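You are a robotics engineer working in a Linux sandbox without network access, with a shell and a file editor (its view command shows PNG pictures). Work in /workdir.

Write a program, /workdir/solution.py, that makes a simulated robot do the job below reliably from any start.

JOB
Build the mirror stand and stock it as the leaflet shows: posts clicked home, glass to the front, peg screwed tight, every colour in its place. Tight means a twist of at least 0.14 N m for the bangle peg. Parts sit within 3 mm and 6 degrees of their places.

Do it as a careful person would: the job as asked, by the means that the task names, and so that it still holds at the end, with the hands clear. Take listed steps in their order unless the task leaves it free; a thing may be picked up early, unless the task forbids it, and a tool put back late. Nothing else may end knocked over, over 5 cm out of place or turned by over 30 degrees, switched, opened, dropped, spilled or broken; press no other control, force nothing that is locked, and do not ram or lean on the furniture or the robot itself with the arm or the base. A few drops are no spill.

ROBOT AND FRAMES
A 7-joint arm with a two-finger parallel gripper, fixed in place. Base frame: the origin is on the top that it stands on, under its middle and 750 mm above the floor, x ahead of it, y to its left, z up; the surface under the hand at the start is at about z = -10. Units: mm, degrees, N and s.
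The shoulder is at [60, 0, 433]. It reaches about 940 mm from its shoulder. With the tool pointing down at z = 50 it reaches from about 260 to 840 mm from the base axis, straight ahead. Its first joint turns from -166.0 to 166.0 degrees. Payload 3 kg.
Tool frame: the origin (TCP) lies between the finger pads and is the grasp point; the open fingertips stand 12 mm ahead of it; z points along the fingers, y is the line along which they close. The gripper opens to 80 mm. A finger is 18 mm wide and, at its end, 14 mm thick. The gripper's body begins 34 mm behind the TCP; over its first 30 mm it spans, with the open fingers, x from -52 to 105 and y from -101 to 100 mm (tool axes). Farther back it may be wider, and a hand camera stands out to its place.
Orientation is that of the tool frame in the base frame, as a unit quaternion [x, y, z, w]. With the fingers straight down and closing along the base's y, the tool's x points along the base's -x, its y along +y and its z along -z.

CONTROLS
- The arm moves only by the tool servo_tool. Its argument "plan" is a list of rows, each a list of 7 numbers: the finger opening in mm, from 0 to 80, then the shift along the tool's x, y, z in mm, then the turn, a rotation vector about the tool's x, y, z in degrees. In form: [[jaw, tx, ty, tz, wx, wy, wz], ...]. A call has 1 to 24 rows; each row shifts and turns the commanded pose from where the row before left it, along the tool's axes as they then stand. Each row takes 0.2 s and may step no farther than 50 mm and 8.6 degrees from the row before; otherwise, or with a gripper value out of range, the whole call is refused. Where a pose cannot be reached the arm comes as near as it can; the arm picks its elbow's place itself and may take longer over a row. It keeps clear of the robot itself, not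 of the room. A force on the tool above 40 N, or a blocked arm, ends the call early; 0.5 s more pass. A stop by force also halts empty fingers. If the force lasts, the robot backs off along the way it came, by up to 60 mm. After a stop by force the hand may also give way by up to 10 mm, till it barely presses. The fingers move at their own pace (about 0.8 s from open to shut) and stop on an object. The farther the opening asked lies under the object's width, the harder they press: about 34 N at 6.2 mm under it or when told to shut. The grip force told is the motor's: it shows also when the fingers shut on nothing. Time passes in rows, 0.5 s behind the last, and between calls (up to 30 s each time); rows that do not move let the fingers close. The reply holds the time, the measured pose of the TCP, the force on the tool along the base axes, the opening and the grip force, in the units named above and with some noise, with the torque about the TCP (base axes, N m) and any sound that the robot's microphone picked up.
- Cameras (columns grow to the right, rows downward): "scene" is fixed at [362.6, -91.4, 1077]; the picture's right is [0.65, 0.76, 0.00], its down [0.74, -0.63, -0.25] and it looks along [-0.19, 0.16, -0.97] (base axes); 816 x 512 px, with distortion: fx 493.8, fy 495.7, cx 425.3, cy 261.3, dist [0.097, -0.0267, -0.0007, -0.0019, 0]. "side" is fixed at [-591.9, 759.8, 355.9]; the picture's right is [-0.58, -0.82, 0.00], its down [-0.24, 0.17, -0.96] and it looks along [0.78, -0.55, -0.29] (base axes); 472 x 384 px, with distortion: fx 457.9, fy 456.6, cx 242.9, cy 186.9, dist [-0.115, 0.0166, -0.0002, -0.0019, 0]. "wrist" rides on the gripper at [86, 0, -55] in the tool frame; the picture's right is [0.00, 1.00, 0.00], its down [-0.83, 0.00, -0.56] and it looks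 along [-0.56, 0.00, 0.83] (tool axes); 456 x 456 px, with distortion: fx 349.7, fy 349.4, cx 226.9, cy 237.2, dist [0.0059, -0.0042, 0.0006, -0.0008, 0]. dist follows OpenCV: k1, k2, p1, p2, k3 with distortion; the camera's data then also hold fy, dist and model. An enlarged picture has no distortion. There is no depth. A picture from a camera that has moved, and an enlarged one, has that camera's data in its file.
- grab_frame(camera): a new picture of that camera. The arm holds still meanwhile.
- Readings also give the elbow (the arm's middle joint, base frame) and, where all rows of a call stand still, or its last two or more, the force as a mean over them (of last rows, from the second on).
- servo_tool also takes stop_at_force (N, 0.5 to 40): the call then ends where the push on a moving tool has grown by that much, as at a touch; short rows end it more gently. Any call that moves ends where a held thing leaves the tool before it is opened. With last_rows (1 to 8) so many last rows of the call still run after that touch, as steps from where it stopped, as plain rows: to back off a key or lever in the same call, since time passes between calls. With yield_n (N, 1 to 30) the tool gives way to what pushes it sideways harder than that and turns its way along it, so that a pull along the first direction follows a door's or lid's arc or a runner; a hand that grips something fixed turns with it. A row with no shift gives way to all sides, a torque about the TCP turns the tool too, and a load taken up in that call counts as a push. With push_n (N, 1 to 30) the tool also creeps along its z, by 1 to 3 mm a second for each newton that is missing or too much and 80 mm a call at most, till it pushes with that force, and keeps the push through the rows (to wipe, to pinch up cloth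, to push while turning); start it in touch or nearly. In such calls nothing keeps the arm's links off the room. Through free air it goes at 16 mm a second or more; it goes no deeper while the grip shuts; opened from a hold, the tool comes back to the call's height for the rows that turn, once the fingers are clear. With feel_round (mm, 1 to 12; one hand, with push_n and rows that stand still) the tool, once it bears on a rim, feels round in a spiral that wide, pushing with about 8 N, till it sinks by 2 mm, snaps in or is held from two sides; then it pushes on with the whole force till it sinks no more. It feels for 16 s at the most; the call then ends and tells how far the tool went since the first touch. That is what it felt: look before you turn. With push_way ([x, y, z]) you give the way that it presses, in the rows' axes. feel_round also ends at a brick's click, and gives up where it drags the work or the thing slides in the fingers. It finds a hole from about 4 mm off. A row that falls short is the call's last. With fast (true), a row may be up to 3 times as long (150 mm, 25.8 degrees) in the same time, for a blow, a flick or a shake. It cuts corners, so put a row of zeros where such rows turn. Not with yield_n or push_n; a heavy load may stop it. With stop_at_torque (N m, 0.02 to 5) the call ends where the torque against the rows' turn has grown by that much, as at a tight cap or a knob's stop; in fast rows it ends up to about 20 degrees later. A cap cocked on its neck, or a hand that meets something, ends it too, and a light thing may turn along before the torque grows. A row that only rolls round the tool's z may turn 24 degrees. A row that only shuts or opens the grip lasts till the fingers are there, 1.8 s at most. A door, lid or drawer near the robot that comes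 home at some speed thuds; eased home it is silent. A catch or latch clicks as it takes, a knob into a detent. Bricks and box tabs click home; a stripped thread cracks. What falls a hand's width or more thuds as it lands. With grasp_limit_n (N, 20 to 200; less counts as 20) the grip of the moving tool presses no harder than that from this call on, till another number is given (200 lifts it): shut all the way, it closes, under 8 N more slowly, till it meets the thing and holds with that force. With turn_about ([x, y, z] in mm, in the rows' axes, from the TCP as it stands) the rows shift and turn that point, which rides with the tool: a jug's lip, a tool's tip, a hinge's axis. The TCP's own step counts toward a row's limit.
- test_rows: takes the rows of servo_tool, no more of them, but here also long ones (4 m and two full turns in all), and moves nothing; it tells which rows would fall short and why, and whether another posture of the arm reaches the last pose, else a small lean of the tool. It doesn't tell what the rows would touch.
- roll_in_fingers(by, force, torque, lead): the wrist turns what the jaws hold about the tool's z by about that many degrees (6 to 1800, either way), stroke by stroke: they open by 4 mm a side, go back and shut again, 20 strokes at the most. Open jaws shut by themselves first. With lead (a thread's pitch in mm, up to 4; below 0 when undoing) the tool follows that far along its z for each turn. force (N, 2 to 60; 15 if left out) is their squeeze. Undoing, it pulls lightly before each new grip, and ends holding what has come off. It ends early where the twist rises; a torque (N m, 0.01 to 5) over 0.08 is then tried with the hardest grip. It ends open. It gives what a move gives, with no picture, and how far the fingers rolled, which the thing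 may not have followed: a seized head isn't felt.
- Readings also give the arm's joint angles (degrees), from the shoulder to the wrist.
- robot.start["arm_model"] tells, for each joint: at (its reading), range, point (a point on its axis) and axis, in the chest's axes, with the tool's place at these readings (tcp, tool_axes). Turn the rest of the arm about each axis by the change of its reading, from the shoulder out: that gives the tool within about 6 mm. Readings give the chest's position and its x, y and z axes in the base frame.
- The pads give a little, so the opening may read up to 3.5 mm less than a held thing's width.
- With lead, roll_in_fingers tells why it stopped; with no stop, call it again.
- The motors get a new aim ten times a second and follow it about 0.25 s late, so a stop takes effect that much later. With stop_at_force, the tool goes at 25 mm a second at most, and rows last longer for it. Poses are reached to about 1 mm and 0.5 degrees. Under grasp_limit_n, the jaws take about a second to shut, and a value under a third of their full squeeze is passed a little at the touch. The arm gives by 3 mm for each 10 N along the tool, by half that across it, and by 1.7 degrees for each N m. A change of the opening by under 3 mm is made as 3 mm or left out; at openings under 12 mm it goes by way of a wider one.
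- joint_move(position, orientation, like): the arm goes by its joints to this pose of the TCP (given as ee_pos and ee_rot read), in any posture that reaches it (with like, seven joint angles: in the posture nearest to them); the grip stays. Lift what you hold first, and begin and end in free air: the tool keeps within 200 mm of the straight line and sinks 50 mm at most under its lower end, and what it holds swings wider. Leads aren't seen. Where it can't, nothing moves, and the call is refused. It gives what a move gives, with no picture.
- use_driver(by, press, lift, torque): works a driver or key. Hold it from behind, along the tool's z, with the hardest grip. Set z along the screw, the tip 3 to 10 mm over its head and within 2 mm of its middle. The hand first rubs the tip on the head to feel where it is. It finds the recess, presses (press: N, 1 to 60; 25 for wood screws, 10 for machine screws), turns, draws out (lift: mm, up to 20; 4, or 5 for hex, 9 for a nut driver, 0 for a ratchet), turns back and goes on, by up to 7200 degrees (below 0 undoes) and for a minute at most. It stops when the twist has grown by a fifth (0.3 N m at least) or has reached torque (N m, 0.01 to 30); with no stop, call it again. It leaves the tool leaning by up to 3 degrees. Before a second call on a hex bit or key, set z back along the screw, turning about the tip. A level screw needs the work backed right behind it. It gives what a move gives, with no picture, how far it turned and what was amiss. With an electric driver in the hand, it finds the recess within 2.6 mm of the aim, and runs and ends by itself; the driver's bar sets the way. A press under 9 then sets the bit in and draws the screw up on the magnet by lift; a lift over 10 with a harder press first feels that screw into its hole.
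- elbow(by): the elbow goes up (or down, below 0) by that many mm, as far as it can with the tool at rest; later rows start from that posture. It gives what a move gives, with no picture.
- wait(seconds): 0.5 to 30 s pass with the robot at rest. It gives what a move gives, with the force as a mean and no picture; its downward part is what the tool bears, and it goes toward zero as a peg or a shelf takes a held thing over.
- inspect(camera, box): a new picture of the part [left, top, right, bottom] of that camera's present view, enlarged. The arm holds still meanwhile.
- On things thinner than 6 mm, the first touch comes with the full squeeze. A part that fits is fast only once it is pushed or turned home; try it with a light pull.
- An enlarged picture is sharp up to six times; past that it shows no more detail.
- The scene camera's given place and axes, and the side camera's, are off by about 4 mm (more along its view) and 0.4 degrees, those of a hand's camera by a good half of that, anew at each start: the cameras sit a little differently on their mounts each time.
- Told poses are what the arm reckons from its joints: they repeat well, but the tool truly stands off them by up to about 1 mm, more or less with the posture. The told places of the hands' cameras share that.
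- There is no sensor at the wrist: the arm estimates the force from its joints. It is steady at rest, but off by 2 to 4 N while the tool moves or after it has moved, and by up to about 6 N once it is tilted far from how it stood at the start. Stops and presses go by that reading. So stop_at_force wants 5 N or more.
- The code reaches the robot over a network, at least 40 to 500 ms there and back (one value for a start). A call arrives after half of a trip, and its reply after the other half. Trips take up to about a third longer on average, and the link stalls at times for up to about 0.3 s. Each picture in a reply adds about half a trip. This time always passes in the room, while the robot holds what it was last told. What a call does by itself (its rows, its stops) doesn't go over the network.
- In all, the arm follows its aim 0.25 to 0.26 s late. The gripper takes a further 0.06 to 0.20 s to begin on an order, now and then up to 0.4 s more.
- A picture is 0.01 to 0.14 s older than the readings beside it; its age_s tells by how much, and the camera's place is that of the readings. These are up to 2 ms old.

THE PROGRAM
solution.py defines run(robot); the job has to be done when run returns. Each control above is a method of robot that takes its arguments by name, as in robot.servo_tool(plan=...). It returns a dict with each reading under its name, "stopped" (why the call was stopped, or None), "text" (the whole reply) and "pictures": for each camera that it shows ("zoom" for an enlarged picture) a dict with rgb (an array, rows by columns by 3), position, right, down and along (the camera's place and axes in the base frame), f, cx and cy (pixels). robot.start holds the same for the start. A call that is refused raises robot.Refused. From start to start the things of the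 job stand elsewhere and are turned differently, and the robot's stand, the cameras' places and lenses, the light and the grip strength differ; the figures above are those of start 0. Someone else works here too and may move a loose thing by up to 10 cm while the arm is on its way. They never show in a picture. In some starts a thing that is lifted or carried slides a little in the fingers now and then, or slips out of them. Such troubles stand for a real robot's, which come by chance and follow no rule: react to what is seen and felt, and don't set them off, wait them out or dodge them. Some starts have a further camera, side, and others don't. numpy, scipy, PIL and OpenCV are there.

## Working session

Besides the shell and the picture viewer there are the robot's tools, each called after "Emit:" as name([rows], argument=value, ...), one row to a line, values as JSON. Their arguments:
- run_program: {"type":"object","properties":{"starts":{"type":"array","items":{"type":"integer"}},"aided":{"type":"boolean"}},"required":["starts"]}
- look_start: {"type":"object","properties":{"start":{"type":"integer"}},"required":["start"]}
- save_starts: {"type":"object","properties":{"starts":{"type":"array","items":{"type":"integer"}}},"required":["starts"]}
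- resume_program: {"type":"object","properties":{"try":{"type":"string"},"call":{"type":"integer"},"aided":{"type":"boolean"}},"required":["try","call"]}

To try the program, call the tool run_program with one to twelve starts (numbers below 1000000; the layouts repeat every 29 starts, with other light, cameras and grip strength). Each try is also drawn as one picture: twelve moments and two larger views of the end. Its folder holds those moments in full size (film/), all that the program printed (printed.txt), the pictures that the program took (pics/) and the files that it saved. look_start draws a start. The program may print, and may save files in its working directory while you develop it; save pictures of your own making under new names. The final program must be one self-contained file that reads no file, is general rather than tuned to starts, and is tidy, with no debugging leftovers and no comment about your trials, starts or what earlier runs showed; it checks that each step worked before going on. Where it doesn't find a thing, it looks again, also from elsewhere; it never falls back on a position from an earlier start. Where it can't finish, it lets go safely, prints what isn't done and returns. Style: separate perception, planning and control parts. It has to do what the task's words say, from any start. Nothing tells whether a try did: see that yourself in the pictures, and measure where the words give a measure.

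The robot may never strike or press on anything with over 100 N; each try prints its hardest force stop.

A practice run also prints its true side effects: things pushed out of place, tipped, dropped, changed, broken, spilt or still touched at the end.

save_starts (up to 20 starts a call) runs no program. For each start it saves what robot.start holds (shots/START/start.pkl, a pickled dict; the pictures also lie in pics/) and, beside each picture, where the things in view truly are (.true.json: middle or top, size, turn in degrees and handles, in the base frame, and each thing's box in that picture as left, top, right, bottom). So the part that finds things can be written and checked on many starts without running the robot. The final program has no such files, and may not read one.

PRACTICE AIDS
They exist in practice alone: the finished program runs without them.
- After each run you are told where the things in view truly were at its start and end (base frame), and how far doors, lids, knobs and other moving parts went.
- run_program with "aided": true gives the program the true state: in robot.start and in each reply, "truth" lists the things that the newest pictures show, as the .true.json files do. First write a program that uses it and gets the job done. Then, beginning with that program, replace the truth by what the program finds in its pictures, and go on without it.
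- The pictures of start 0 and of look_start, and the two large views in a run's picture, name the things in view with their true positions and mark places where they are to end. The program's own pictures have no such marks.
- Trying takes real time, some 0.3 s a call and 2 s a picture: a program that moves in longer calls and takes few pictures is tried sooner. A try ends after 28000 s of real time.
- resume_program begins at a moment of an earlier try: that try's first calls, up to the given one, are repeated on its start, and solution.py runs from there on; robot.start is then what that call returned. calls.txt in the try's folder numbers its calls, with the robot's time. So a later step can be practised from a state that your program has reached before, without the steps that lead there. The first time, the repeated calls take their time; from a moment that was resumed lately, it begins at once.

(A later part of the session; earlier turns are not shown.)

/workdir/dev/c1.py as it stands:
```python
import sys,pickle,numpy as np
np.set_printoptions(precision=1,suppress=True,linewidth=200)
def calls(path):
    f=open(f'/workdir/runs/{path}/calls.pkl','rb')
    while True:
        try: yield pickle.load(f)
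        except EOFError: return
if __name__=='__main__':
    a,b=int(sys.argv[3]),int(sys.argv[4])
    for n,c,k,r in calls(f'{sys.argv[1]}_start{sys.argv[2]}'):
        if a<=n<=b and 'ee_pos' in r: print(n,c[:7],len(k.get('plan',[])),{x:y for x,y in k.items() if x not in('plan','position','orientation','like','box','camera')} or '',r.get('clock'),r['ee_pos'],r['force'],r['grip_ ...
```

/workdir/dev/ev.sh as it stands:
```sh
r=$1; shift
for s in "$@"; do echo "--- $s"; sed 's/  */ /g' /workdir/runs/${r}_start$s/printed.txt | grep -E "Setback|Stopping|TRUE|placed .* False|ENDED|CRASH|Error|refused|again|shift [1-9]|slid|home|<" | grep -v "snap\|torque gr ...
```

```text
                                                                                                                                                                                                                                                                                                                                                                                                                                                                                                                                                                                                                                                                                                                                                                                                                                                                                                                                                                                                                                                                                                                                                                                                                                                                                                                                                                                                                                                                                                                                                                                                                                                                                                                                                                                       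                                                                                                                                                                                                                                                                                                                                                                                                                                                                                                                                                                                                                                                                                                                                                                                            
open: [] 1178 s

start 101: the program ran to its end; ended at 1329 s after 478 calls; force stops 1, the hardest at 52 N; side effects: none; picture: runs/046_start101/film.png
truly, at the start (base frame, mm): mirror middle [-1.0, 417.0, 58.0], turned 3.0 degrees; top rail middle [7.0, 233.0, 10.0], turned 3.0 degrees; bangle middle [744.0, 435.0, 4.0], turned -3.0 degrees; lipstick rack middle [639.0, 264.0, 10.0], turned -3.0 degrees; brush holder middle [618.0, 155.0, 13.0], turned -159.0 degrees; red lipstick middle [756.0, 365.0, 32.0], turned 100.0 degrees; pink lipstick middle [583.0, 329.0, 32.0], turned -3.0 degrees; orange lipstick middle [700.0, 344.0, 32.0], turned 111.0 degrees; purple lipstick middle [628.0, 327.0, 32.0], turned -3.0 degrees; teal nail polish middle [601.0, 388.0, 29.0], turned -3.0 degrees; yellow nail polish middle [759.0, 314.0, 29.0], turned 37.0 degrees; black powder brush middle [594.0, 436.0, 58.0], turned -142.0 degrees; white blusher brush middle [660.0, 450.0, 58.0], turned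 -3.0 degrees; grooved post middle [-56.0, 315.0, 70.0], turned 3.0 degrees; grooved post middle [4.0, 317.0, 70.0], turned 3.0 degrees; bangle peg middle [74.0, 321.0, 22.0], turned -177.0 degrees
truly, at the end (base frame, mm): mirror middle [1.0, 418.0, 58.0], turned 2.0 degrees; top rail middle [7.0, 233.0, 10.0], turned 3.0 degrees; bangle middle [744.0, 435.0, 4.0], turned -3.0 degrees; lipstick rack middle [639.0, 264.0, 10.0], turned -3.0 degrees; brush holder middle [618.0, 155.0, 13.0], turned -159.0 degrees; red lipstick middle [756.0, 365.0, 32.0], turned 100.0 degrees; pink lipstick middle [583.0, 329.0, 32.0], turned -3.0 degrees; orange lipstick middle [700.0, 344.0, 32.0], turned 111.0 degrees; purple lipstick middle [628.0, 327.0, 32.0], turned -3.0 degrees; teal nail polish middle [601.0, 388.0, 29.0], turned -3.0 degrees; yellow nail polish middle [759.0, 314.0, 29.0], turned 37.0 degrees; black powder brush middle [594.0, 436.0, 58.0], turned -142.0 degrees; white blusher brush middle [660.0, 450.0, 58.0], turned -3.0 degrees; grooved post middle [-56.0, 315.0, 70.0], turned 3.0 degrees; grooved post middle [4.0, 317.0, 70.0], turned 3.0 degrees; bangle peg middle [74.0, 321.0, 22.0], turned -177.0 degrees
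                                                                                                                                                                                                                                                                                                                                                                                                                                                                                                                                                                                                                                                                                                                                                                                                                                                                                                                                                                                                                                                                                                                                                                                                                                                                                                                                                                                                                                                                                                                                                                                                                                                                                                                                                                                                                                                                                                                                                                                                                                                                                                                                                                                                                                                                                                                                                                                                                                                                                                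                                              
open: ['first post', 'second post', 'mirror'] 3975 s

start 102: the program ran to its end; ended at 1073 s after 693 calls; force stops 0; side effects: none; picture: runs/046_start102/film.png
truly, at the start (base frame, mm): mirror middle [381.0, 216.0, 66.0], turned -94.0 degrees; top rail middle [196.0, 230.0, 18.0], turned -94.0 degrees; bangle middle [320.0, -523.0, 12.0], turned -43.0 degrees; lipstick rack middle [51.0, -303.0, 12.0], turned 70.0 degrees; brush holder middle [210.0, -520.0, 26.0], turned -91.0 degrees; red lipstick middle [236.0, -442.0, 40.0], turned 98.0 degrees; pink lipstick middle [231.0, -344.0, 40.0], turned -126.0 degrees; orange lipstick middle [414.0, -571.0, 34.0], turned -163.0 degrees; purple lipstick middle [273.0, -361.0, 40.0], turned -57.0 degrees; teal nail polish middle [313.0, -368.0, 37.0], turned -92.0 degrees; yellow nail polish middle [312.0, -428.0, 37.0], turned -91.0 degrees; black powder brush middle [374.0, -338.0, 15.0], turned -37.0 degrees; white blusher brush middle [377.0, -424.0, 65.0], turned -91.0 degrees; grooved post middle [285.0, 284.0, 78.0], turned -94.0 degrees; grooved post middle [281.0, 224.0, 78.0], turned -94.0 degrees; bangle peg middle [276.0, 154.0, 30.0], turned 86.0 degrees
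truly, at the end (base frame, mm): mirror middle [393.0, -134.0, 82.0], turned -99.0 degrees; top rail middle [393.0, -136.0, 151.0], turned 81.0 degrees; bangle middle [295.0, -246.0, 28.0], turned -97.0 degrees; lipstick rack middle [309.0, -90.0, 22.0], turned 81.0 degrees; brush holder middle [337.0, 9.0, 30.0], turned 81.0 degrees; red lipstick middle [317.0, -41.0, 48.0], turned 81.0 degrees; pink lipstick middle [311.0, -73.0, 48.0], turned -99.0 degrees; orange lipstick middle [307.0, -106.0, 48.0], turned -99.0 degrees; purple lipstick middle [301.0, -139.0, 48.0], turned -9.0 degrees; teal nail polish middle [282.0, -181.0, 41.0], turned -57.0 degrees; yellow nail polish middle [329.0, -188.0, 41.0], turned -127.0 degrees; black powder brush middle [356.0, 6.0, 73.0], turned -50.0 degrees; white blusher brush middle [317.0, 13.0, 73.0], turned 36.0 degrees; grooved post middle [406.0, -48.0, 82.0], turned -98.0 degrees; grooved post middle [380.0, -222.0, 82.0], turned 82.0 degrees; bangle peg middle [295.0, -247.0, 46.0], turned 120.0 degrees
                                                                                                                                                                                                                                                                                                                                                                                                                                                                                                                                                                                                                                                                                                                                                                                                                                                                                                                                                                                                                                                                                                                                                                                                                                                                                                                                                                                 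                                                                                                                                                                                                                                                                                                                                                                                                                                                                                                                                                                                                                                                                                                                                                                                                                                                                                                                                                                                                                                                                                                                                                                                                  
open: [] 1131 s

start 103: the program ran to its end; ended at 1174 s after 736 calls; force stops 0; side effects: none; picture: runs/046_start103/film.png
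truly, at the start (base frame, mm): mirror middle [554.0, 75.0, 68.0], turned -135.0 degrees; top rail middle [422.0, 205.0, 20.0], turned -135.0 degrees; bangle middle [85.0, -473.0, 14.0], turned -132.0 degrees; lipstick rack middle [16.0, -284.0, 20.0], turned -132.0 degrees; brush holder middle [-41.0, -381.0, 28.0], turned -132.0 degrees; red lipstick middle [26.0, -385.0, 42.0], turned -143.0 degrees; pink lipstick middle [39.0, -348.0, 42.0], turned 129.0 degrees; orange lipstick middle [50.0, -415.0, 42.0], turned -132.0 degrees; purple lipstick middle [26.0, -517.0, 36.0], turned 68.0 degrees; teal nail polish middle [137.0, -332.0, 39.0], turned -132.0 degrees; yellow nail polish middle [114.0, -290.0, 39.0], turned -120.0 degrees; black powder brush middle [186.0, -376.0, 67.0], turned -132.0 degrees; white blusher brush middle [149.0, -417.0, 67.0], turned -132.0 degrees; grooved post middle [525.0, 188.0, 80.0], turned -135.0 degrees; grooved post middle [482.0, 145.0, 80.0], turned -135.0 degrees; bangle peg middle [433.0, 95.0, 32.0], turned 45.0 degrees
truly, at the end (base frame, mm): mirror middle [347.0, -207.0, 84.0], turned -140.0 degrees; top rail middle [347.0, -208.0, 153.0], turned 40.0 degrees; bangle middle [201.0, -229.0, 30.0], turned -43.0 degrees; lipstick rack middle [313.0, -118.0, 24.0], turned 40.0 degrees; brush holder middle [401.0, -62.0, 32.0], turned 40.0 degrees; red lipstick middle [351.0, -86.0, 50.0], turned -140.0 degrees; pink lipstick middle [326.0, -108.0, 50.0], turned 39.0 degrees; orange lipstick middle [300.0, -129.0, 50.0], turned -50.0 degrees; purple lipstick middle [275.0, -150.0, 50.0], turned -50.0 degrees; teal nail polish middle [234.0, -170.0, 43.0], turned -61.0 degrees; yellow nail polish middle [264.0,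 -207.0, 43.0], turned -140.0 degrees; black powder brush middle [414.0, -77.0, 75.0], turned 131.0 degrees; white blusher brush middle [388.0, -46.0, 75.0], turned 10.0 degrees; grooved post middle [414.0, -151.0, 84.0], turned -139.0 degrees; grooved post middle [280.0, -265.0, 84.0], turned -140.0 degrees; bangle peg middle [200.0, -228.0, 48.0], turned -18.0 degrees
                                                                                                                                                                                                                                                                                                                                                                                                                                                                                                                                                                                                                                                                                                                                                                                                                                                                                                                                                                                                                                                                                                                                                                                                                                                                                                                                                                                                                                                                                                                                                                                                                                                                                                                                                                                                                                                                                                                                                                                                                                                                                                           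                                                                                                                                                                                                                                                                                                                                                                                                                                                                        
open: [] 1302 s

start 104: the program ran to its end; ended at 1209 s after 714 calls; force stops 0; side effects: none; picture: runs/046_start104/film.png
truly, at the start (base frame, mm): mirror middle [401.0, 366.0, 59.0], turned -84.0 degrees; top rail middle [217.0, 346.0, 11.0], turned -84.0 degrees; bangle middle [319.0, -371.0, 5.0], turned -98.0 degrees; lipstick rack middle [157.0, -252.0, 11.0], turned -98.0 degrees; brush holder middle [49.0, -237.0, 13.0], turned -40.0 degrees; red lipstick middle [214.0, -290.0, 33.0], turned -98.0 degrees; pink lipstick middle [323.0, -226.0, 33.0], turned 97.0 degrees; orange lipstick middle [195.0, -380.0, 33.0], turned 70.0 degrees; purple lipstick middle [200.0, -234.0, 33.0], turned -95.0 degrees; teal nail polish middle [256.0, -324.0, 30.0], turned -107.0 degrees; yellow nail polish middle [235.0, -390.0, 30.0], turned 170.0 degrees; black powder brush middle [480.0, -406.0, 2.0], turned 175.0 degrees; white blusher brush middle [341.0, -288.0, 58.0], turned -98.0 degrees; grooved post middle [295.0, 415.0, 71.0], turned -84.0 degrees; grooved post middle [301.0, 355.0, 71.0], turned -84.0 degrees; bangle peg middle [309.0, 286.0, 23.0], turned 96.0 degrees
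truly, at the end (base frame, mm): mirror middle [391.0, -7.0, 75.0], turned -98.0 degrees; top rail middle [391.0, -8.0, 144.0], turned 83.0 degrees; bangle middle [296.0, -121.0, 21.0], turned 15.0 degrees; lipstick rack middle [305.0, 35.0, 15.0], turned 83.0 degrees; brush holder middle [332.0, 135.0, 23.0], turned -97.0 degrees; red lipstick middle [312.0, 85.0, 41.0], turned -7.0 degrees; pink lipstick middle [308.0, 51.0, 41.0], turned 172.0 degrees; orange lipstick middle [303.0, 19.0, 41.0], turned 83.0 degrees; purple lipstick middle [299.0, -14.0, 41.0], turned -97.0 degrees; teal nail polish middle [281.0, -56.0, 34.0], turned -99.0 degrees; yellow nail polish middle [329.0, -62.0, 34.0], turned 102.0 degrees; black powder brush middle [351.0, 133.0, 66.0], turned 49.0 degrees; white blusher brush middle [312.0, 138.0, 66.0], turned -98.0 degrees; grooved post middle [402.0, 79.0, 75.0], turned -98.0 degrees; grooved post middle [380.0, -95.0, 75.0], turned -98.0 degrees; bangle peg middle [295.0, -122.0, 39.0], turned 60.0 degrees
                                                                                                                                                                                                                                                                                                                                                                                                                                                                                                                                                                                                                                                                                                                                                                                                                                                                                                                                                                                                                                                                                                                                                                                                                                                                                                                                                                                           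                                                                                                                                                                                                                                                                                                                                                                                                                                                                                                                                                                                                                                                                                                                                                                                                                                                                                                                                                                                                                                                                                                                                                                                        
open: [] 1263 s

start 105: the program ran to its end; ended at 1279 s after 663 calls; force stops 0; side effects: none; picture: runs/046_start105/film.png
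truly, at the start (base frame, mm): mirror middle [351.0, 244.0, 65.0], turned -82.0 degrees; top rail middle [168.0, 218.0, 17.0], turned -82.0 degrees; bangle middle [383.0, -462.0, 11.0], turned -87.0 degrees; lipstick rack middle [38.0, -306.0, 11.0], turned 79.0 degrees; brush holder middle [229.0, -485.0, 26.0], turned -87.0 degrees; red lipstick middle [326.0, -482.0, 39.0], turned 100.0 degrees; pink lipstick middle [249.0, -337.0, 39.0], turned -38.0 degrees; orange lipstick middle [317.0, -445.0, 39.0], turned -87.0 degrees; purple lipstick middle [278.0, -391.0, 39.0], turned 163.0 degrees; teal nail polish middle [292.0, -307.0, 36.0], turned -67.0 degrees; yellow nail polish middle [324.0, -385.0, 36.0], turned -87.0 degrees; black powder brush middle [471.0, -350.0, 8.0], turned 159.0 degrees; white blusher brush middle [389.0, -376.0, 65.0], turned -87.0 degrees; grooved post middle [243.0, 289.0, 77.0], turned -82.0 degrees; grooved post middle [252.0, 230.0, 77.0], turned -82.0 degrees; bangle peg middle [262.0, 161.0, 29.0], turned 98.0 degrees
truly, at the end (base frame, mm): mirror middle [391.0, -79.0, 81.0], turned -87.0 degrees; top rail middle [391.0, -80.0, 150.0], turned 93.0 degrees; bangle middle [318.0, -209.0, 27.0], turned -159.0 degrees; lipstick rack middle [299.0, -53.0, 21.0], turned 93.0 degrees; brush holder middle [307.0, 50.0, 30.0], turned -87.0 degrees; red lipstick middle [296.0, -3.0, 47.0], turned 3.0 degrees; pink lipstick middle [298.0, -37.0, 47.0], turned -87.0 degrees; orange lipstick middle [299.0, -70.0, 47.0], turned -177.0 degrees; purple lipstick middle [301.0, -103.0, 47.0], turned -177.0 degrees; teal nail polish middle [291.0, -147.0, 40.0], turned -155.0 degrees; yellow nail polish middle [339.0, -145.0, 40.0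], turned -145.0 degrees; black powder brush middle [327.0, 52.0, 73.0], turned 30.0 degrees; white blusher brush middle [287.0, 49.0, 73.0], turned 93.0 degrees; grooved post middle [395.0, -168.0, 81.0], turned -88.0 degrees; grooved post middle [386.0, 8.0, 81.0], turned 93.0 degrees; bangle peg middle [317.0, -209.0, 45.0], turned 164.0 degrees
                                                                                                                                                                                                                                                                                                                                                                                                                                                                                                                                                                                                                                                                                                                                                                                                                                                                                                                                                                                                                                                                                                                                                                                                                                                                                                                                                                                                                                                                                                                                                                                                                                                                                                                                                                                                                                                                                                                                                                                                                                                                                                                                 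                                                                                                                                                                                                                                                                                                                                                                                                                                                  
open: [] 1312 s
```

```bash
cd /workdir/dev; W=150 bash ev.sh 046 101 | head -70; grep -c . ../runs/046_start101/printed.txt
```

```text
--- 101
[127] < servo_tool {'out of reach, approached as far as the arm can': "row 12 (row 12: the arm would meet the robot's body; short by 40.0 mm and 5.0 d
[128] < servo_tool {'out of reach, approached as far as the arm can': "row 1 (row 1: the arm would meet the robot's body; short by 24.0 mm and 3.0 deg
[130] < servo_tool {} stopped in row 6: the force on the tool passed its limit at 52 N 
Setback: the arm was stopped on its way
[224] refused [] [ 85.5 -40.6 80.8 149.7 44.2 55.1 109.7] ow 24 goes too far
Setback: test_rows was refused: row 24 goes too far
[230] refused [ 74.04 -27.06 42.93 104.31 30.18 75.32 52.43] [ 75.3 -26.7 45.9 109.8 35.4 67.4 64.7] it found no way there; nothing moved
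[231] refused [ 74.04 -27.06 42.93 104.31 30.18 75.32 52.43] [ 75.7 -26.7 43.4 106.5 31.5 71.8 57.3] it found no way there; nothing moved
[232] refused [ 74.04 -27.06 42.93 104.31 30.18 75.32 52.43] [ 74.1 -26.8 43.4 104.8 30.7 74.5 53.9] it found no way there; nothing moved
[232] refused [ 74.04 -27.06 42.93 104.31 30.18 75.32 52.43] [ 74.1 -26.8 43.4 104.8 30.7 74.5 53.9] it found no way there; nothing moved
[233] refused [ 74.04 -27.06 42.93 104.31 30.18 75.32 52.43] [ 55.6 -37.4 50.8 102.9 43.7 82.9 44.3] it found no way there; nothing moved
[234] refused [ 74.47 -27.69 43.8 104.06 29.93 75.38 49.46] [ 55.8 -37.6 50.5 103.4 44. 82.3 44.1] it found no way there; nothing moved
[234] refused [ 74.61 -27.67 43.53 103.69 29.77 75.34 50.94] [ 55.8 -37.6 50.5 103.4 44. 82.3 44.1] it found no way there; nothing moved
[234] refused [ 74.61 -27.67 43.53 103.69 29.77 75.34 50.94] [ 55.8 -37.6 50.5 103.4 44. 82.3 44.1] it found no way there; nothing moved
[235] refused [ 74.61 -27.67 43.53 103.69 29.77 75.34 50.94] [ 56.5 -38. 50.8 102.3 43.2 82.7 42.8] it found no way there; nothing moved
[236] refused [ 74.47 -27.69 43.8 104.06 29.93 75.38 49.46] [ 56.5 -38. 50.8 102.2 43.2 82.7 42.9] it found no way there; nothing moved
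[243] refused [ 54.31 -62.87 74.99 57.07 -27.71 118.45 13.08] [ 36.7 -38. 56.7 82.3 13.4 95.6 -9.9] it found no way there; nothing moved
[244] refused [ 54.31 -62.87 74.99 57.07 -27.71 118.45 13.08] [ 48.5 -44.6 71. 69.4 -14.1 108.1 6.1] it found no way there; nothing moved
[345] refused [ 66.41 -78.66 59.05 98.13 -4.45 116.5 94.32] [ 66.6 -37.4 77.8 104.8 10.4 120.2 111.1] it found no way there; nothing moved
Stopping: the black powder brush is not to be found
318
```

View /workdir/runs/046_start101/film.png

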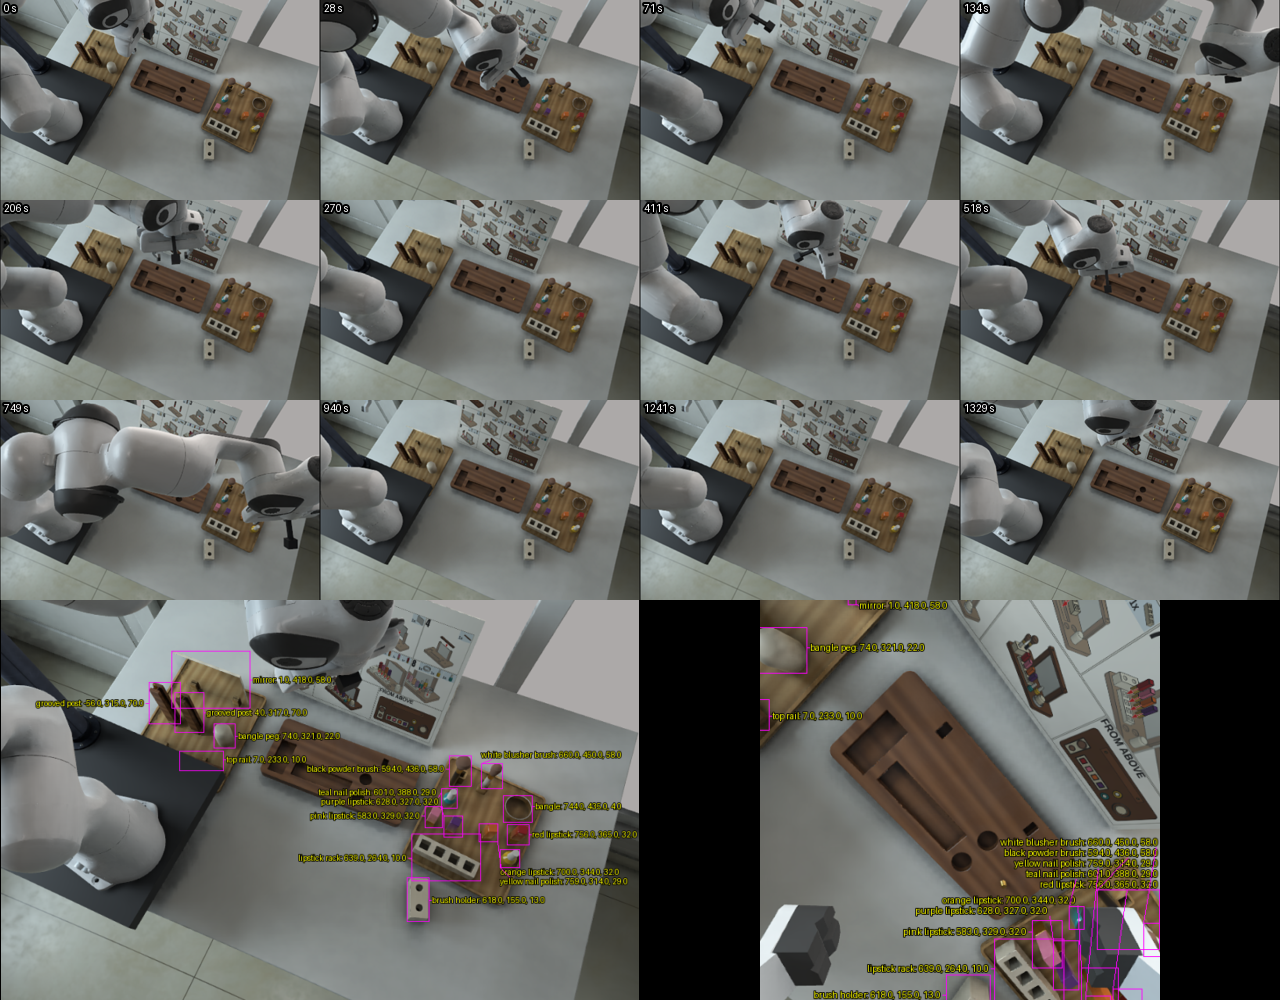

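```bash
cd /workdir/dev && cut -c1-170 ../runs/046_start101/printed.txt | head -130
```

```text
[4] layout 0.82
[25] board view 0.87
[25] board view 0.9
[25] board view 0.88
[25] board view 0.89
[25] board view 0.89
[25] board view 0.88
[25] finger view 0.9
[25] finger view 0.94
[25] calibration [ 0.88 -2.98  1.56  0.12  0.01 -0.4   0.    0.    0.01  0.   -0.08 -0.1  -0.01  2.26  6.84 -4.66 -0.06] 0.21
[25] board [352.02 356.92  11.34] 1.94
[28] leaflet 0.74
[37] tray 0.61
[47] tray 0.54
[47] spot first post 0.83 [  3.3  318.15  70.18   0.01  -0.     1.  ]
[47] spot second post 0.83 [-56.91 315.62  70.08   0.    -0.01   1.  ]
[47] spot mirror 0.69 [ -0.76 418.44  57.37  -0.    -0.01   1.  ]
[47] spot top rail 0.81 [  7.24 233.24   9.38  -0.     0.     1.  ]
[47] spot bangle peg 0.82 [ 73.29 321.32  21.94   0.    -0.     1.  ]
[47] spot brush holder 0.75 [617.31 154.77  12.66   0.     0.     1.  ]
[47] spot lipstick rack 0.81 [638.68 263.8   10.24  -0.    -0.     1.  ]
[47] spot red lipstick 0.63 [755.84 365.03  32.07  -0.    -0.     1.  ]
[47] spot pink lipstick 0.73 [582.14 329.16  32.3    0.     0.     1.  ]
[47] spot orange lipstick 0.76 [699.51 343.67  32.43   0.     0.     1.  ]
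[47] spot purple lipstick 0.68 [627.28 326.19  32.25  -0.    -0.     1.  ]
[47] spot teal nail polish 0.74 [600.71 388.04  28.83   0.     0.     1.  ]
[47] spot yellow nail polish 0.67 [758.27 313.91  28.98  -0.    -0.     1.  ]
[47] spot bangle 0.66 [744.   434.99   4.24  -0.     0.     1.  ]
[47] spot black powder brush 0.31 [658.54 449.65  57.89   0.01  -0.02   1.  ]
[47] spot white blusher brush 0.7 [658.92 450.33  57.29   0.01  -0.02   1.  ]
[57] tray shift False 0.0
[57] tray shift 0 0.59
[57] relocate brush holder 0.72 0.53 0.13
[57] relocate lipstick rack 0.81 0.9 0.06
[57] relocate red lipstick 0.66 0.57 0.71
[57] relocate pink lipstick 0.75 0.52 0.06
[57] relocate orange lipstick 0.76 0.36 4.03
[57] relocate purple lipstick 0.69 0.16 0.76
[57] relocate teal nail polish 0.7 0.59 0.59
[57] relocate yellow nail polish 0.66 0.92 0.36
[57] relocate bangle 0.64 0.37 0.03
[57] relocate white blusher brush 0.61 0.78 1.01
[57] spot black powder brush 0.26 [524.71 358.32   6.79  -0.01   0.99   0.13]
[66] tray shift False 0.0
[66] tray shift 0 0.61
[66] relocate lipstick rack 0.81 0.31 0.03
[66] relocate red lipstick 0.65 0.89 5.01
[66] relocate pink lipstick 0.74 0.44 0.38
[66] relocate orange lipstick 0.73 0.34 0.3
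[66] relocate purple lipstick 0.67 0.26 0.55
[66] relocate teal nail polish 0.78 0.34 0.82
[66] relocate yellow nail polish 0.71 0.34 0.03
[66] relocate bangle 0.63 0.51 0.05
[66] relocate white blusher brush 0.61 0.37 1.27
[66] spot black powder brush 0.36 [377.83 427.72  21.92   0.98  -0.17   0.13]
[72] spot black powder brush 0.44 [359.64 307.7   22.35  -0.88   0.46   0.1 ]
[81] tray shift False 0.0
[81] tray shift False 0.0
[81] relocate brush holder 0.82 0.16 0.1
[81] relocate lipstick rack 0.83 0.12 0.05
[81] relocate red lipstick 0.65 1.0 0.65
[81] relocate orange lipstick 0.75 0.37 0.04
[81] relocate purple lipstick 0.57 0.47 0.15
[81] relocate yellow nail polish 0.75 0.27 0.82
[81] relocate bangle 0.69 0.5 0.04
[81] spot black powder brush 0.0 None
[90] tray shift False 0.0
[90] tray shift False 0.42
[90] relocate bangle peg 0.83 0.57 0.47
[90] relocate lipstick rack 0.78 1.15 0.08
[90] relocate pink lipstick 0.75 1.13 1.15
[90] relocate purple lipstick 0.6 1.2 1.82
[90] relocate teal nail polish 0.73 1.12 0.69
[90] spot black powder brush 0.31 [288.29 340.76  22.34  -0.99   0.03   0.1 ]
[96] spot black powder brush 0.29 [294.45 340.21  22.17  -0.99   0.06   0.1 ]
[107] tray shift False 0.0
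[107] tray shift False 0.0
[107] relocate brush holder 0.72 1.33 0.41
[107] relocate lipstick rack 0.81 0.44 0.4
[107] spot black powder brush 0.3 [269.81 272.11  23.01  -0.97   0.23   0.07]
[117] tray shift 0 0.54
[117] tray shift False 0.0
[117] relocate first post 0.67 0.43 0.18
[117] relocate second post 0.73 0.7 0.75
[117] relocate mirror 0.66 0.57 0.1
[117] relocate top rail 0.66 0.66 0.01
[117] relocate bangle peg 0.88 0.57 0.75
[117] spot black powder brush 0.0 None
[127]   < servo_tool {'out of reach, approached as far as the arm can': "row 12 (row 12: the arm would meet the robot's body; short by 40.0 mm and 5.0 degrees)"} 
[127] offset [-129.33  224.35 -203.54] [38.78 -5.67  2.09]
[128]   < servo_tool {'out of reach, approached as far as the arm can': "row 1 (row 1: the arm would meet the robot's body; short by 24.0 mm and 3.0 degrees)"} 
[128] offset [-162.91  562.78 -236.82] [ 64.4  -22.2   10.79]
[129] offset [ 315.09  350.19 -575.79] [ 46.32 -42.56  28.72]
[130]   < servo_tool {} stopped in row 6: the force on the tool passed its limit at 52 N (the readings are from after the stop); the commanded pose is now the measured on
[130] offset [ 369.8   253.32 -272.85] [13.74 -5.38 30.34]
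Setback: the arm was stopped on its way
[140] tray shift False 0.0
[140] tray shift 0 0.62
[140] relocate brush holder 0.76 1.33 0.46
[140] relocate lipstick rack 0.79 0.61 0.38
[140] relocate red lipstick 0.62 0.87 2.73
[140] relocate pink lipstick 0.71 0.98 0.16
[140] relocate orange lipstick 0.73 0.35 0.2
[140] relocate purple lipstick 0.69 1.85 0.93
[140] relocate teal nail polish 0.74 0.96 0.38
[140] relocate yellow nail polish 0.71 0.4 0.54
[140] relocate bangle 0.71 0.67 0.04
[140] relocate white blusher brush 0.61 0.34 0.8
[140] spot black powder brush 0.31 [372.36 341.57  22.3    0.96   0.25   0.1 ]
[146] spot black powder brush 0.34 [349.   313.56  22.09   0.99   0.09   0.1 ]
[155] tray shift False 0.0
[155] tray shift 0 0.59
[155] relocate brush holder 0.73 0.76 0.04
[155] relocate lipstick rack 0.81 0.19 0.02
[155] relocate red lipstick 0.67 0.71 3.14
[155] relocate pink lipstick 0.7 0.4 1.54
[155] relocate orange lipstick 0.76 0.35 0.93
[155] relocate purple lipstick 0.71 1.36 0.21
[155] relocate teal nail polish 0.59 0.21 0.34
[155] relocate yellow nail polish 0.71 0.26 0.58
[155] relocate bangle 0.66 0.48 0.03
[155] relocate white blusher brush 0.58 0.26 0.47
[155] spot black powder brush 0.36 [388.95 430.21  22.32   0.95  -0.3    0.1 ]
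[161] spot black powder brush 0.17 [442.53 512.67   2.31  -0.99   0.13   0.1 ]
[170] tray shift False 0.0
[170] tray shift False 0.43
[170] relocate brush holder 0.81 1.15 0.06
[170] relocate lipstick rack 0.79 0.31 0.06
[170] relocate red lipstick 0.64 0.77 0.73
[170] relocate orange lipstick 0.62 0.47 2.59
```

```bash
cd /workdir/dev && cat parts/62_eyes.py parts/34_finder.py parts/32_layout.py
```

```text
class Scout:
    """Moves the arm about in free air and keeps the world up to date with what the cameras show."""

    def __init__(self, arm, world):
        self.arm, self.world = arm, world
        self.load = Boxes()  # what the hand holds, in the tool's frame
        self.target = None  # where the tool was last sent

    def travel(self, q, onward=()):
        """Brings the tool to where a posture has it, with the arm so that it can go on to the further poses."""
        arm, world = self.arm, self.world
        hand = PALM + finger_boxes(max(arm.jaw, arm.width))
        ends = [arm_frames(q)[0, 7], *onward]
        self.target, planned = ends[-1], solve_joints(ends[-1][None], q)[0]
        for by_joints in (False, True):
            path = plan_path(world, arm.joints, q, hand, self.load)
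            if path is None:
                keep('nopath', world=world, a=arm.joints, b=q, hand=hand, load=self.load)
                raise Setback("there is no free way for the arm")
            tools = [*arm_frames(path[::2])[:, 7], *ends]
            if by_joints:
                for leg, roomy in legs(world, path, hand + self.load):
                    (arm.swing if roomy else arm.follow)(leg)
            elif comes_through(world, arm.joints, tools, planned) and arm.reaches(tools):
                arm.follow(path)
                if comes_through(world, arm.joints, ends, planned):
                    return
        log('by joints', q, arm.joints)
        if apart(arm.told, ends[0])[0] > 8 or (onward and not arm.reaches(onward)):
            raise Setback("the arm does not reach there")

    def look_round(self, points, distance, count, margin, slant=25.0, ignore=()):
        """Pictures of some points from several sides."""
        views = []
        for _ in range(count):
            q = plan_view(self.world, self.arm.joints, points, distance, [v.T for v in views], slant, self.load, ignore)
            if q is not None:
                self.travel(q)
                if self.arm.jaw < 80 and not len(self.load.T):
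                    self.arm.set_jaw(80)
                views.append(self.arm.look(points, margin))
                views[-1].blinds += self.load.at(views[-1].tool)
        if not views:
            raise Setback("there is no place to look from")
        return views

    def withdraw(self):
        """Takes the hand up and clear of everything."""
        return self.world.board is None or bool(self.look_over(self.world.board[:3, 3], 1))

    def find_layout(self):
        """Finds the board and the trays roughly, with the arm held high at one heading after another."""
        arm, world = self.arm, self.world
        arm.move(raised(arm.tool, max(0.0, 400 - arm.tool[2, 3])))
        table = TableMap()
        side = np.sign(arm.tool[1, 3]) or 1
        for heading in (85, 30, -30, -85, 0):
            arm.take_posture(np.array([side * heading, -20, 0, 120, 0, 102, 0.0]))
            for camera in ("scene", "wrist"):
                table.add(arm.overview(camera))
            poses, shown = table.layout()
            log('layout', shown)
            if shown > 0.7:
                break
        if shown < 0.4:
            raise Setback("the board and the trays are not to be seen")
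        world.board, world.parts_tray, world.stock_tray = poses
        world.room = world.board.copy()

    def measure_board(self):
        """Finds the board exactly, and calibrates the arm and its camera on it."""
        arm, world = self.arm, self.world
        points = apply(world.board, [(x, y, 0) for x in (-170, 0, 170) for y in (-75, 0, 75)])
        for distance in (300, 360):
            views = self.look_round(points, distance, 6, 25)
            fingers = [arm.look(apply(arm.tool, [(0, side * 45, 2)]), 24) for side in (-1, 1)]
            for view in fingers:
                view.blinds = Boxes()
            keep('calibration', views=views, fingers=fingers, board=world.board)
            calibration, world.board = calibrate(views, fingers, world.board)
            if calibration is not None:
                break
        else:
            raise Setback("the board does not show clearly")
        arm.calibration, arm.cast = calibration, np.median([view.white[1:] for view in views], 0)
        for view in views:
            calibration.place(view)
        log('board', world.board[:3, 3], yaw_of(world.board))
        world.room = world.board.copy()
        for tray in (world.parts_tray, world.stock_tray):
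            tray[2, 3] = world.table + TRAY_FLOOR
        return views

    def look_over(self, centre, count=3):
        """Wide pictures of the table round a point."""
        points = disc_grid(160, 110) + (*centre[:2], self.world.table + 36)
        return self.look_round(points, 400, count, 150, 20)

    def measure_tray(self, rough, shape):
        views = []
        for _ in range(2):
            views += self.look_over(rough[:3, 3])
            score, tray = locate_tray(views, shape, rough)
            log('tray', score)
            if score > LIKELY:
                return tray, views
        raise Setback("a tray does not show clearly")

    def measure_leaflet(self, views):
        """Finds the leaflet; as long as it is not found, all the room where it may stand is avoided."""
        world = self.world
        points = apply(world.board @ LEAFLET_PLACE, [(x, -40, z) for x in (0, 125, 250) for z in (40, 120)])
        for _ in range(2):
            views += self.look_round(points, 400, 1, 200, 45)
            score, leaflet = locate_leaflet(views, world)
            log('leaflet', score)
            if score > SURE:
                world.leaflet = leaflet
                return

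    def survey(self):
        """Finds the board, the leaflet, the trays and the parts that show plainly."""
        world = self.world
        self.find_layout()
        views = self.measure_board()
        self.measure_leaflet(views)
        world.stock_tray, stock_views = self.measure_tray(world.stock_tray, STOCK_TRAY)
        world.parts_tray, parts_views = self.measure_tray(world.parts_tray, PARTS_TRAY)
        views += stock_views + parts_views
        keep('survey', views=views, world=world)
        for part in world.parts.values():
            part.last_place = (world.parts_tray if part.kind in (POST, MIRROR, RAIL, PEG) else world.stock_tray)[:3, 3]
            self.spot(part, views, part.last_place, SURE)
        return True

    def spot(self, part, views, centre, least, radius=330):
        """Takes a part's pose from the views if it shows well enough; gives the best sighting anyway."""
        score, T = locate(views, self.world, part, centre, radius)
        log('spot', part.name, score, None if T is None else np.array([apply(T, part.kind.middle), T[:3, 2]]).ravel())
        if score > least:
            part.T = T
        return score, T

    def review(self, views):
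        """Brings the trays and the loose parts that some views show up to date."""
        world = self.world
        for tray, shape in ((world.parts_tray, PARTS_TRAY), (world.stock_tray, STOCK_TRAY)):
            tray[:] = relocate_tray(views, shape, tray)
        for part in world.parts.values():
            if part.T is not None and not part.placed:
                part.last_place, part.T = part.middle, relocate(views, world, part)

    def find_lost(self):
        """Searches for every part whose place is not known: round where it was last, then all over the table."""
        world = self.world
        stops = apply(world.board, [(0, 0, 0), (330, 60, 0), (500, -150, 0), (0, -220, 0), (-500, -150, 0), (-330, 60, 0)])
        while lost := [part for part in world.parts.values() if part.T is None]:
            part = lost[0]
            centres = [part.last_place] + sorted(stops, key=lambda stop: norm(stop - part.last_place))
            for least, centre in itertools.product((SURE, LIKELY), centres):
                views = self.look_over(centre)
                keep('search', views=views, world=world, name=part.name)
                self.review(views)
                score, T = self.spot(part, views, centre, SURE)
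                if part.T is None and score > 0.3:
                    views += self.look_round(part.kind.shape.boxes.at(T).corners(), 260, 2, 45)
                    self.spot(part, views, apply(T, part.kind.middle), least, 100)
                for other in lost[1:]:
                    if other.T is None:
                        self.spot(other, views, centre, SURE)
                if part.T is not None:
                    break
            else:
                raise DeadEnd(f"the {part.name} is not to be found")

    def track_board(self, part):
        """Brings the board's pose up to date by a look at a part's seat, from elsewhere if it does not show."""
        world, boxes = self.world, part.kind.shape.boxes
        points = apply(world.seat(part).T, boxes.corners() * (1, 1, 0))
        view = self.arm.look(points, 70)
        blinds = world.loose_on_board() + (Boxes() if part.T is None else boxes.at(part.T))
        board, score = fit_board([view], world, (blinds + self.load.at(view.tool)).grown(1.0), points.mean(0))
        log('board', score, board[:3, 3] - world.board[:3, 3], yaw_of(inv(world.board) @ board))
        keep('seat', view=view, T=board, T0=world.board, blinds=blinds, shape=world.assembly())
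        if score > 0.45:
            world.move_board(board)
        else:
            self.find_board()

    def find_board(self):
        """Brings the board's pose up to date by wide views, even if it has slid far."""
        world = self.world
        views = self.look_round(BOARD.boxes.at(world.board).corners(), 340, 3, 110)
        board, score = fit_board(views, world, world.loose_on_board().grown(1.0), world.board[:3, 3], 120, 36)
        log('board again', score, board[:3, 3] - world.board[:3, 3], yaw_of(inv(world.board) @ board))
        if score > 0.4:
            world.move_board(board)

    def check(self, part, seat=None):
        """Looks at a part from where the hand is and takes its pose from that; tells whether it is there."""
        view = self.arm.look(part.kind.shape.boxes.at(part.T).corners())
        T = fit_closely(view, part, self.world.obstacles(part).grown(-0.5), seat)
        if T is None:
            part.missed_at.append(part.middle)
            part.lose()
        part.T = T
        return T is not None

    def inspect_work(self):
        """Looks at the board from several sides; a part that is not in its place any more counts as lost."""
        world = self.world
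        placed = [part for part in world.parts.values() if part.placed]
        views = self.look_round(np.array([part.middle for part in placed]), 340, 3, 70, 35, placed)
        board, score = fit_board(views, world, world.loose_on_board().grown(1.0), world.board[:3, 3])
        if score > 0.4:
            world.move_board(board)
        keep('final', views=views, world=world)
        for part in placed:
            if part.kind not in (POST, PEG, RACK, HOLDER) and relocate(views, world, part, 0.3) is None:
                part.lose()
        return True


CERTAIN, SURE, LIKELY = 0.66, 0.57, 0.45  # scores of a sighting
LEVEL, TILTED = (3, 3, 0.3, 0.1, 0.1, 6), (3, 3, 3, 3, 3, 6)  # how far a first guess may be off


class Finder:
    """Looks for one shape in some views, by its colours and its edges."""

    STEP = 4.0

    def __init__(self, views, shape, own=None, blinds=Boxes(), seat=None):
        self.views, self.shape, self.own, self.blinds, self.seat = views, shape, own, blinds, seat

    @classmethod
    def of(cls, part, views, world):
        return cls(views, part.kind.shape, part.colour, world.solids(part).grown(-0.5), world.seat(part).T)

    def views_of(self, T, most=4):
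        """The views that show a pose best."""
        points = apply(T, self.shape.edges.points[::5] * 0.9 + 0.1 * self.shape.heart)
        shares = np.array([view.sees(points + 2 * UP, self.blinds).mean() for view in self.views])
        worth = shares * [min(view.f / norm(points.mean(0) - view.eye), 1.5) for view in self.views]
        return [self.views[k] for k in np.argsort(-worth)[:most] if shares[k] > 0.3 and worth[k] > 0.5 * worth.max()]

    def settle(self, views, T, spread):
        """The score and the pose of the nearest fit."""
        T, fit = refine(views, self.shape, T, spread, 1.5 * self.STEP, self.blinds, 0.8)
        colour = colour_scores(views, self.shape, self.own, T, blinds=self.blinds)[0]
        seated = self.seat is not None and apart(T, self.seat)[0] < 6 and T[2, 2] > 0.9
        free = seated or box_clearance(self.shape.boxes, T, self.blinds)[0] > -4
        return free * (fit.strict_score + 0.2 * (colour - 0.8)) * ramp(colour, 0.05, 0.35), T

    def near(self, T, shifts, yaws, spread, tries=2):
        """The best sighting among the shifts and turns of a pose."""
        views, guesses = self.views_of(T), []
        for S in spun(T, yaws, self.shape.heart) if views else ():
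            scores = (edge_scores(views, self.shape, S, shifts, self.STEP, most=60)
                      * colour_scores(views, self.shape, self.own, S, shifts, spots=self.shape.spots[:30]) ** 0.5)
            guesses.append((scores.max(), shifted(S, shifts[scores.argmax()])))
        guesses = sorted(guesses, key=lambda guess: -guess[0])[:tries]
        sightings = [self.settle(self.views_of(S) or views, S, spread) for score, S in guesses if score > 0.15]
        return max(sightings, key=first, default=(0.0, None))

    def patches(self, T, radius, floor, possible):
        """Patches round a pose where the colour of the shape's heart shows, plainest first: a pose and shifts each."""
        shape, n = self.shape, int(radius / self.STEP)
        cells = np.stack([*np.mgrid[-n:n + 1, -n:n + 1], np.zeros((2 * n + 1,) * 2)], 2)
        shifts = self.STEP * cells.reshape(-1, 3)
        shifts[:, 2] = floor(apply(T, shape.heart) + shifts)
        if len(shape.spots):
            colour = shape.colours_at(shape.heart[None], self.own)[0]
            spots = shape.spots[np.argsort(abs(norm(shape.spots - shape.heart) - 11))[:8]]
            points = apply(T, spots) + shifts[:, None]
            pixels = ((view, view.project(points)) for view in self.views)
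            shown = np.sort([(sample(view.likeness(colour), uv) * view.inside(uv)).mean(1) for view, uv in pixels], 0)
        else:
            shown = np.sort([edge_scores([view], shape, T, shifts, self.STEP, most=30) for view in self.views], 0)
        shown = shown[-3:].mean(0)
        hopeful = np.flatnonzero(shown > 0.1)
        shown[hopeful] *= possible(apply(T, shape.heart) + shifts[hopeful])
        for _ in range(5):
            peak = shown.argmax()
            if shown[peak] < 0.15:
                return
            away = norm((shifts - shifts[peak])[:, :2])
            reach = np.clip(norm(shape.edges.points - shape.heart).max(), 30, 110)
            labels = ndimage.label(((shown > 0.45 * shown[peak]) & (away < reach)).reshape(cells.shape[:2]))[0]
            patch = ndimage.binary_dilation(labels == labels.flat[peak], iterations=2).ravel()
            yield shifted(T, shifts[peak]), shifts[patch] - shifts[peak]
            shown[patch] = 0


def yaw_steps(shape, T, span):
    """Turns about the upright that are fine enough to search for a shape."""
    count = np.radians(span) * max(level_reach(shape, T), 35) / (1.5 * Finder.STEP)
    return np.linspace(0, span, 1 + int(count), endpoint=False)


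def come_to_rest(finder, world, attitude, score, T):
    """A sighting checked against what bears the part: it rests level, unless a rim is under it."""
    shape, fixtures = finder.shape, world.fixtures()
    middle = shape.edges.points.mean(0)
    level = pose(yaw=yaw_of(T @ inv(attitude))) @ attitude
    level = raised(shifted(level, (apply(T, middle) - apply(level, middle)) * (1, 1, 0)), world.floor(apply(T, [middle]))[0])
    options = [(score - 0.12, T), finder.settle(finder.views_of(T) or finder.views, level, LEVEL)]
    if box_clearance(shape.boxes, level, fixtures)[0] < -2.5:
        again = finder.near(raised(level, 5), disc_grid(level_reach(shape, T) / 2, 3), np.arange(-4, 5, 2), TILTED, 3)
        options += [(score - 0.03, T) for score, T in ((score, T), again) if score]
    return max(((score * ramp(box_clearance(shape.boxes, T, fixtures)[0], -16, -4), T) for score, T in options), key=first)


def sightings(views, world, part, centre, radius):
    """Scores and poses at which a part may be: in its stands, then at rest within a radius of a point."""
    kind = part.kind
    finder = Finder.of(part, views, world)
    homes = [finder.seat] * part.taken + world.stands(part)
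    at_home = [finder.near(home, disc_grid(4, 2), (0,), (1.5, 1.5, 0.3, 0.8, 0.8, 1.5)) for home in homes]
    for score, T in sorted(at_home, key=first, reverse=True):
        yield 1.15 * score, T
    for attitude in kind.attitudes:
        start = shifted(attitude, (centre - apply(attitude, kind.shape.heart)) * (1, 1, 0))
        span = (0 if kind.round else kind.turns.step) if attitude[2, 2] > 0.9 else 360
        for T, shifts in finder.patches(start, radius, world.floor, lambda points: finder.blinds.distance(points) > 0):
            score, T = finder.near(T, shifts, yaw_steps(kind.shape, T, span), TILTED)
            if score > 0.25:
                score, T = come_to_rest(finder, world, attitude, score, T)
                yield score * part.credit(T) - 0.03 * (attitude is not kind.attitudes[0]), T


def locate(views, world, part, centre, radius):
    """The first certain sighting of a part, or else the best."""
    best = (0.0, None)
    for sighting in sightings(views, world, part, centre, radius):
        best = max(best, sighting, key=first)
        if best[0] > CERTAIN:
            break
    return best


def relocate(views, world, part, least=0.38):
    """A part's pose as the views show it near where it was: None if it is gone, the old one if they do not show the place."""
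    finder = Finder.of(part, views, world)
    views = finder.views_of(part.T)
    if len(views) < 2:
        return part.T
    score, T = finder.settle(views, part.T, LEVEL)
    log('relocate', part.name, score, *apart(T, part.T))
    return T if score > least else None


def locate_leaflet(views, world):
    def behind_board(points):
        return apply(inv(world.board), points)[:, 1] > BOARD_HALF[1]

    finder = Finder(views, LEAFLET)
    found = [finder.near(T, shifts, np.arange(-15, 16, 3.0), (4, 4, 0, 0, 0, 3))
             for T, shifts in finder.patches(world.board @ LEAFLET_PLACE, 220, lambda points: 0.0, behind_board)]
    return max(found, key=first, default=(0.0, None))


def locate_tray(views, shape, rough, radius=66):
    finder = Finder([view.without_shading() for view in views], shape)
    return finder.near(rough, disc_grid(radius, Finder.STEP), np.arange(-12, 12.1, 1.2), (4, 4, 0, 0, 0, 2), 3)


def relocate_tray(views, shape, T):
    """A tray's pose as the views show it; it has moved far only if it shows clearly better there."""
    views = [view for view in views if view.sees(apply(raised(T, 2), shape.edges.points), Boxes()).mean() > 0.6]
    near, far = (locate_tray(views, shape, T, radius) for radius in (4, 110))
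    score, found = far if far[0] > near[0] + 0.1 else near
    log('tray shift', found is not None and len(views) > 1 and score > 0.42 and int(apart(found, T)[0] / 3) * 3, score)
    return found if len(views) > 1 and score > 0.42 and apart(found, T)[0] > 2 else T


class TableMap:
    """The colours of the table top as the scene camera sees them, to find the board and the trays."""

    CELL = 5.0
    CORNER = np.array([-600.0, -1100.0])

    def __init__(self):
        self.grid = self.CORNER + self.CELL * np.dstack(np.meshgrid(np.arange(350), np.arange(440)))
        self.walnut = self.bamboo = np.zeros(self.grid.shape[:2], np.float32)

    def add(self, view):
        uv = view.project(np.dstack([self.grid, np.full(self.grid.shape[:2], 8.0)]))
        light, red, yellow = np.moveaxis(sample(view.colour, uv) - view.white, 2, 0)
        seen = view.inside(uv) * ramp(np.nan_to_num(light), -1.8, -1.4)
        walnut = seen * ramp(red, 0.15, 0.25) * ramp(yellow, 0.0, 0.1) * ramp(yellow - red, 0.1, 0.02)
        bamboo = seen * ramp(red, 0.08, 0.15) * ramp(yellow, 0.2, 0.3) * ramp(yellow - red, 0.02, 0.1)
        self.walnut = np.maximum(self.walnut, walnut).astype(np.float32)
        self.bamboo = np.maximum(self.bamboo, bamboo).astype(np.float32)

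    def _rectangle(self, likeness, half, yaws, near=None):
        """The pose of the rectangle that the colour fills best, and how well it does."""
        cells = self.CELL * np.dstack(np.meshgrid(np.arange(-44, 45), np.arange(-44, 45)))
        best = (-np.inf, None)
        for yaw in yaws:
            outside = (abs(cells @ pose(yaw=yaw)[:2, :2]) - half).max(2)
            body = ramp(outside, 2.5, -2.5)
            kernel = (body - (1 - body) * (outside < 15)) / body.sum()
            score = cv2.filter2D(likeness, -1, kernel.astype(np.float32), borderType=cv2.BORDER_CONSTANT)
            if near is not None:
                score[norm(self.grid - near[:2]) > 200] = -1
            at = np.unravel_index(score.argmax(), score.shape)
            if score[at] > best[0]:
                best = (score[at], pose(*self.grid[at], 0, yaw))
        return best

    def layout(self):
        """The rough poses of the board and the two trays, and how well the worst of them shows."""
        shown, board = self._rectangle(self.walnut, (170, 75), np.arange(0, 180, 2.0))
        if apply(inv(board), (0, 0, 0))[1] > 0:  # its front faces the robot
            board = board @ pose(yaw=180)
        poses = [raised(board, BOARD_THICKNESS - 5)]
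        for side in (-1, 1):
            score, tray = self._rectangle(self.bamboo, TRAY_HALF, yaw_of(board) + np.arange(-40, 41, 2.0),
                                          apply(board, (side * 330, 0, 0)))
            poses.append(raised(tray, TRAY_FLOOR - 5))
            shown = min(shown, score / 0.8)
        return poses, shown
```

```bash
cd /workdir/dev && python3 c1.py 046 101 117 133 j | cut -c1-220; cat ov.py | head -40; ls ../runs/046_start101/pics | head -50 | tr '\n' ' '
```

```text
119 servo_t 8  283.5 [-53.6, 343.2, 280.9] [1.0, -0.3, -0.2] 80.0 [ 103.8  -14.     3.   158.4    9.5   41.5 -141.1]  
122 servo_t 24  289.9 [-155.7, 309.1, 309.0] [2.2, 0.3, -2.8] 80.0 [102.2   8.3  15.7 128.2  11.9  87.7   2.8]  
123 servo_t 2  291.0 [-163.1, 305.1, 312.9] [0.7, 1.2, -1.4] 80.0 [107.3  10.1  11.5 125.7  12.6  91.5  14.2]  
126 servo_t 24  327.1 [-110.4, 445.0, 455.9] [-1.6, -0.5, -1.2] 80.0 [109.2 -10.1   1.  125.2   2.1  70.3  57.5]  
127 servo_t 24  331.1 [-81.0, 365.6, 855.2] [-1.4, -4.3, -1.0] 80.0 [143.3 -48.8 -20.4 115.5  -4.   58.1  74.6]  
128 servo_t 24  332.0 [-81.2, 365.8, 854.8] [-1.6, -4.4, -0.9] 80.0 [143.4 -48.7 -20.4 115.6  -4.   58.1  74.6]  
129 servo_t 24  337.9 [-62.2, 407.5, 282.0] [1.7, -1.1, -0.5] 80.0 [132.1  -6.8 -26.9 151.2   2.1  34.5  93.7]  
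130 servo_t 13  339.8 [57.0, 382.8, 143.3] [1.1, -1.2, 0.9] 80.0 [127.7  19.7 -32.4 147.9  17.6  31.4  89.3] stopped in row 6: the force on the tool passed its limit at 52 N (the  
131 servo_t 3  341.1 [56.7, 382.8, 143.4] [1.4, -1.4, 0.8] 80.0 [127.8  19.7 -32.4 147.8  17.6  31.5  89.4]  
133 servo_t 22  346.7 [653.4, 396.8, 332.4] [-1.0, -2.2, 0.2] 80.0 [ 58.2  42.2 -39.8  81.2  46.7  72.8  68. ]  
import sys
from vis import *
S=float(__import__('os').environ.get('S',.9));ns=list(map(int,sys.argv[2:]));ims=[];lab=[]
for d in kept(sys.argv[1],'check','held','seat'):
    if d['n'] in ns:
        sh=d['shape'] if d['tag']=='seat' else KINDS[d['name']].shape
        v=d['view'];F=v.tool if d['tag']=='held' else np.eye(4)
        v.rgb=255*(v.rgb/255)**.8
        im=draw(v,[(sh,F@d['T'])],S);i0=draw(v,[(sh,F@d['T0'])],S)
        m=(i0[...,1].astype(int)-i0[...,0]>120)&(i0[...,2]<90);im[m]=(0,0,255)
        ims.append(im);lab.append(f"{d['tag']} {d['n']}")
mont(ims,min(4,len(ims)),'/tmp/a.png',1,lab)
000_scene.json 000_scene.png 000_side.json 000_side.png 000_wrist.json 000_wrist.png 003_zoom.json 003_zoom.png 004_zoom.json 004_zoom.png 008_zoom.json 008_zoom.png 012_zoom.json 012_zoom.png 017_zoom.json 017_zoom.png 021_zoom.json 021_zoom.png 024_zoom.json 024_zoom.png 028_zoom.json 028_zoom.png 029_zoom.json 029_zoom.png 030_zoom.json 030_zoom.png 034_zoom.json 034_zoom.png 038_zoom.json 038_zoom.png 041_zoom.json 041_zoom.png 045_zoom.json 045_zoom.png 050_zoom.json 050_zoom.png 054_zoom.json 054_zoom.png 057_zoom.json 057_zoom.png 063_zoom.json 063_zoom.png 067_zoom.json 067_zoom.png 070_zoom.json 070_zoom.png 074_zoom.json 074_zoom.png 077_zoom.json 077_zoom.png 
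```

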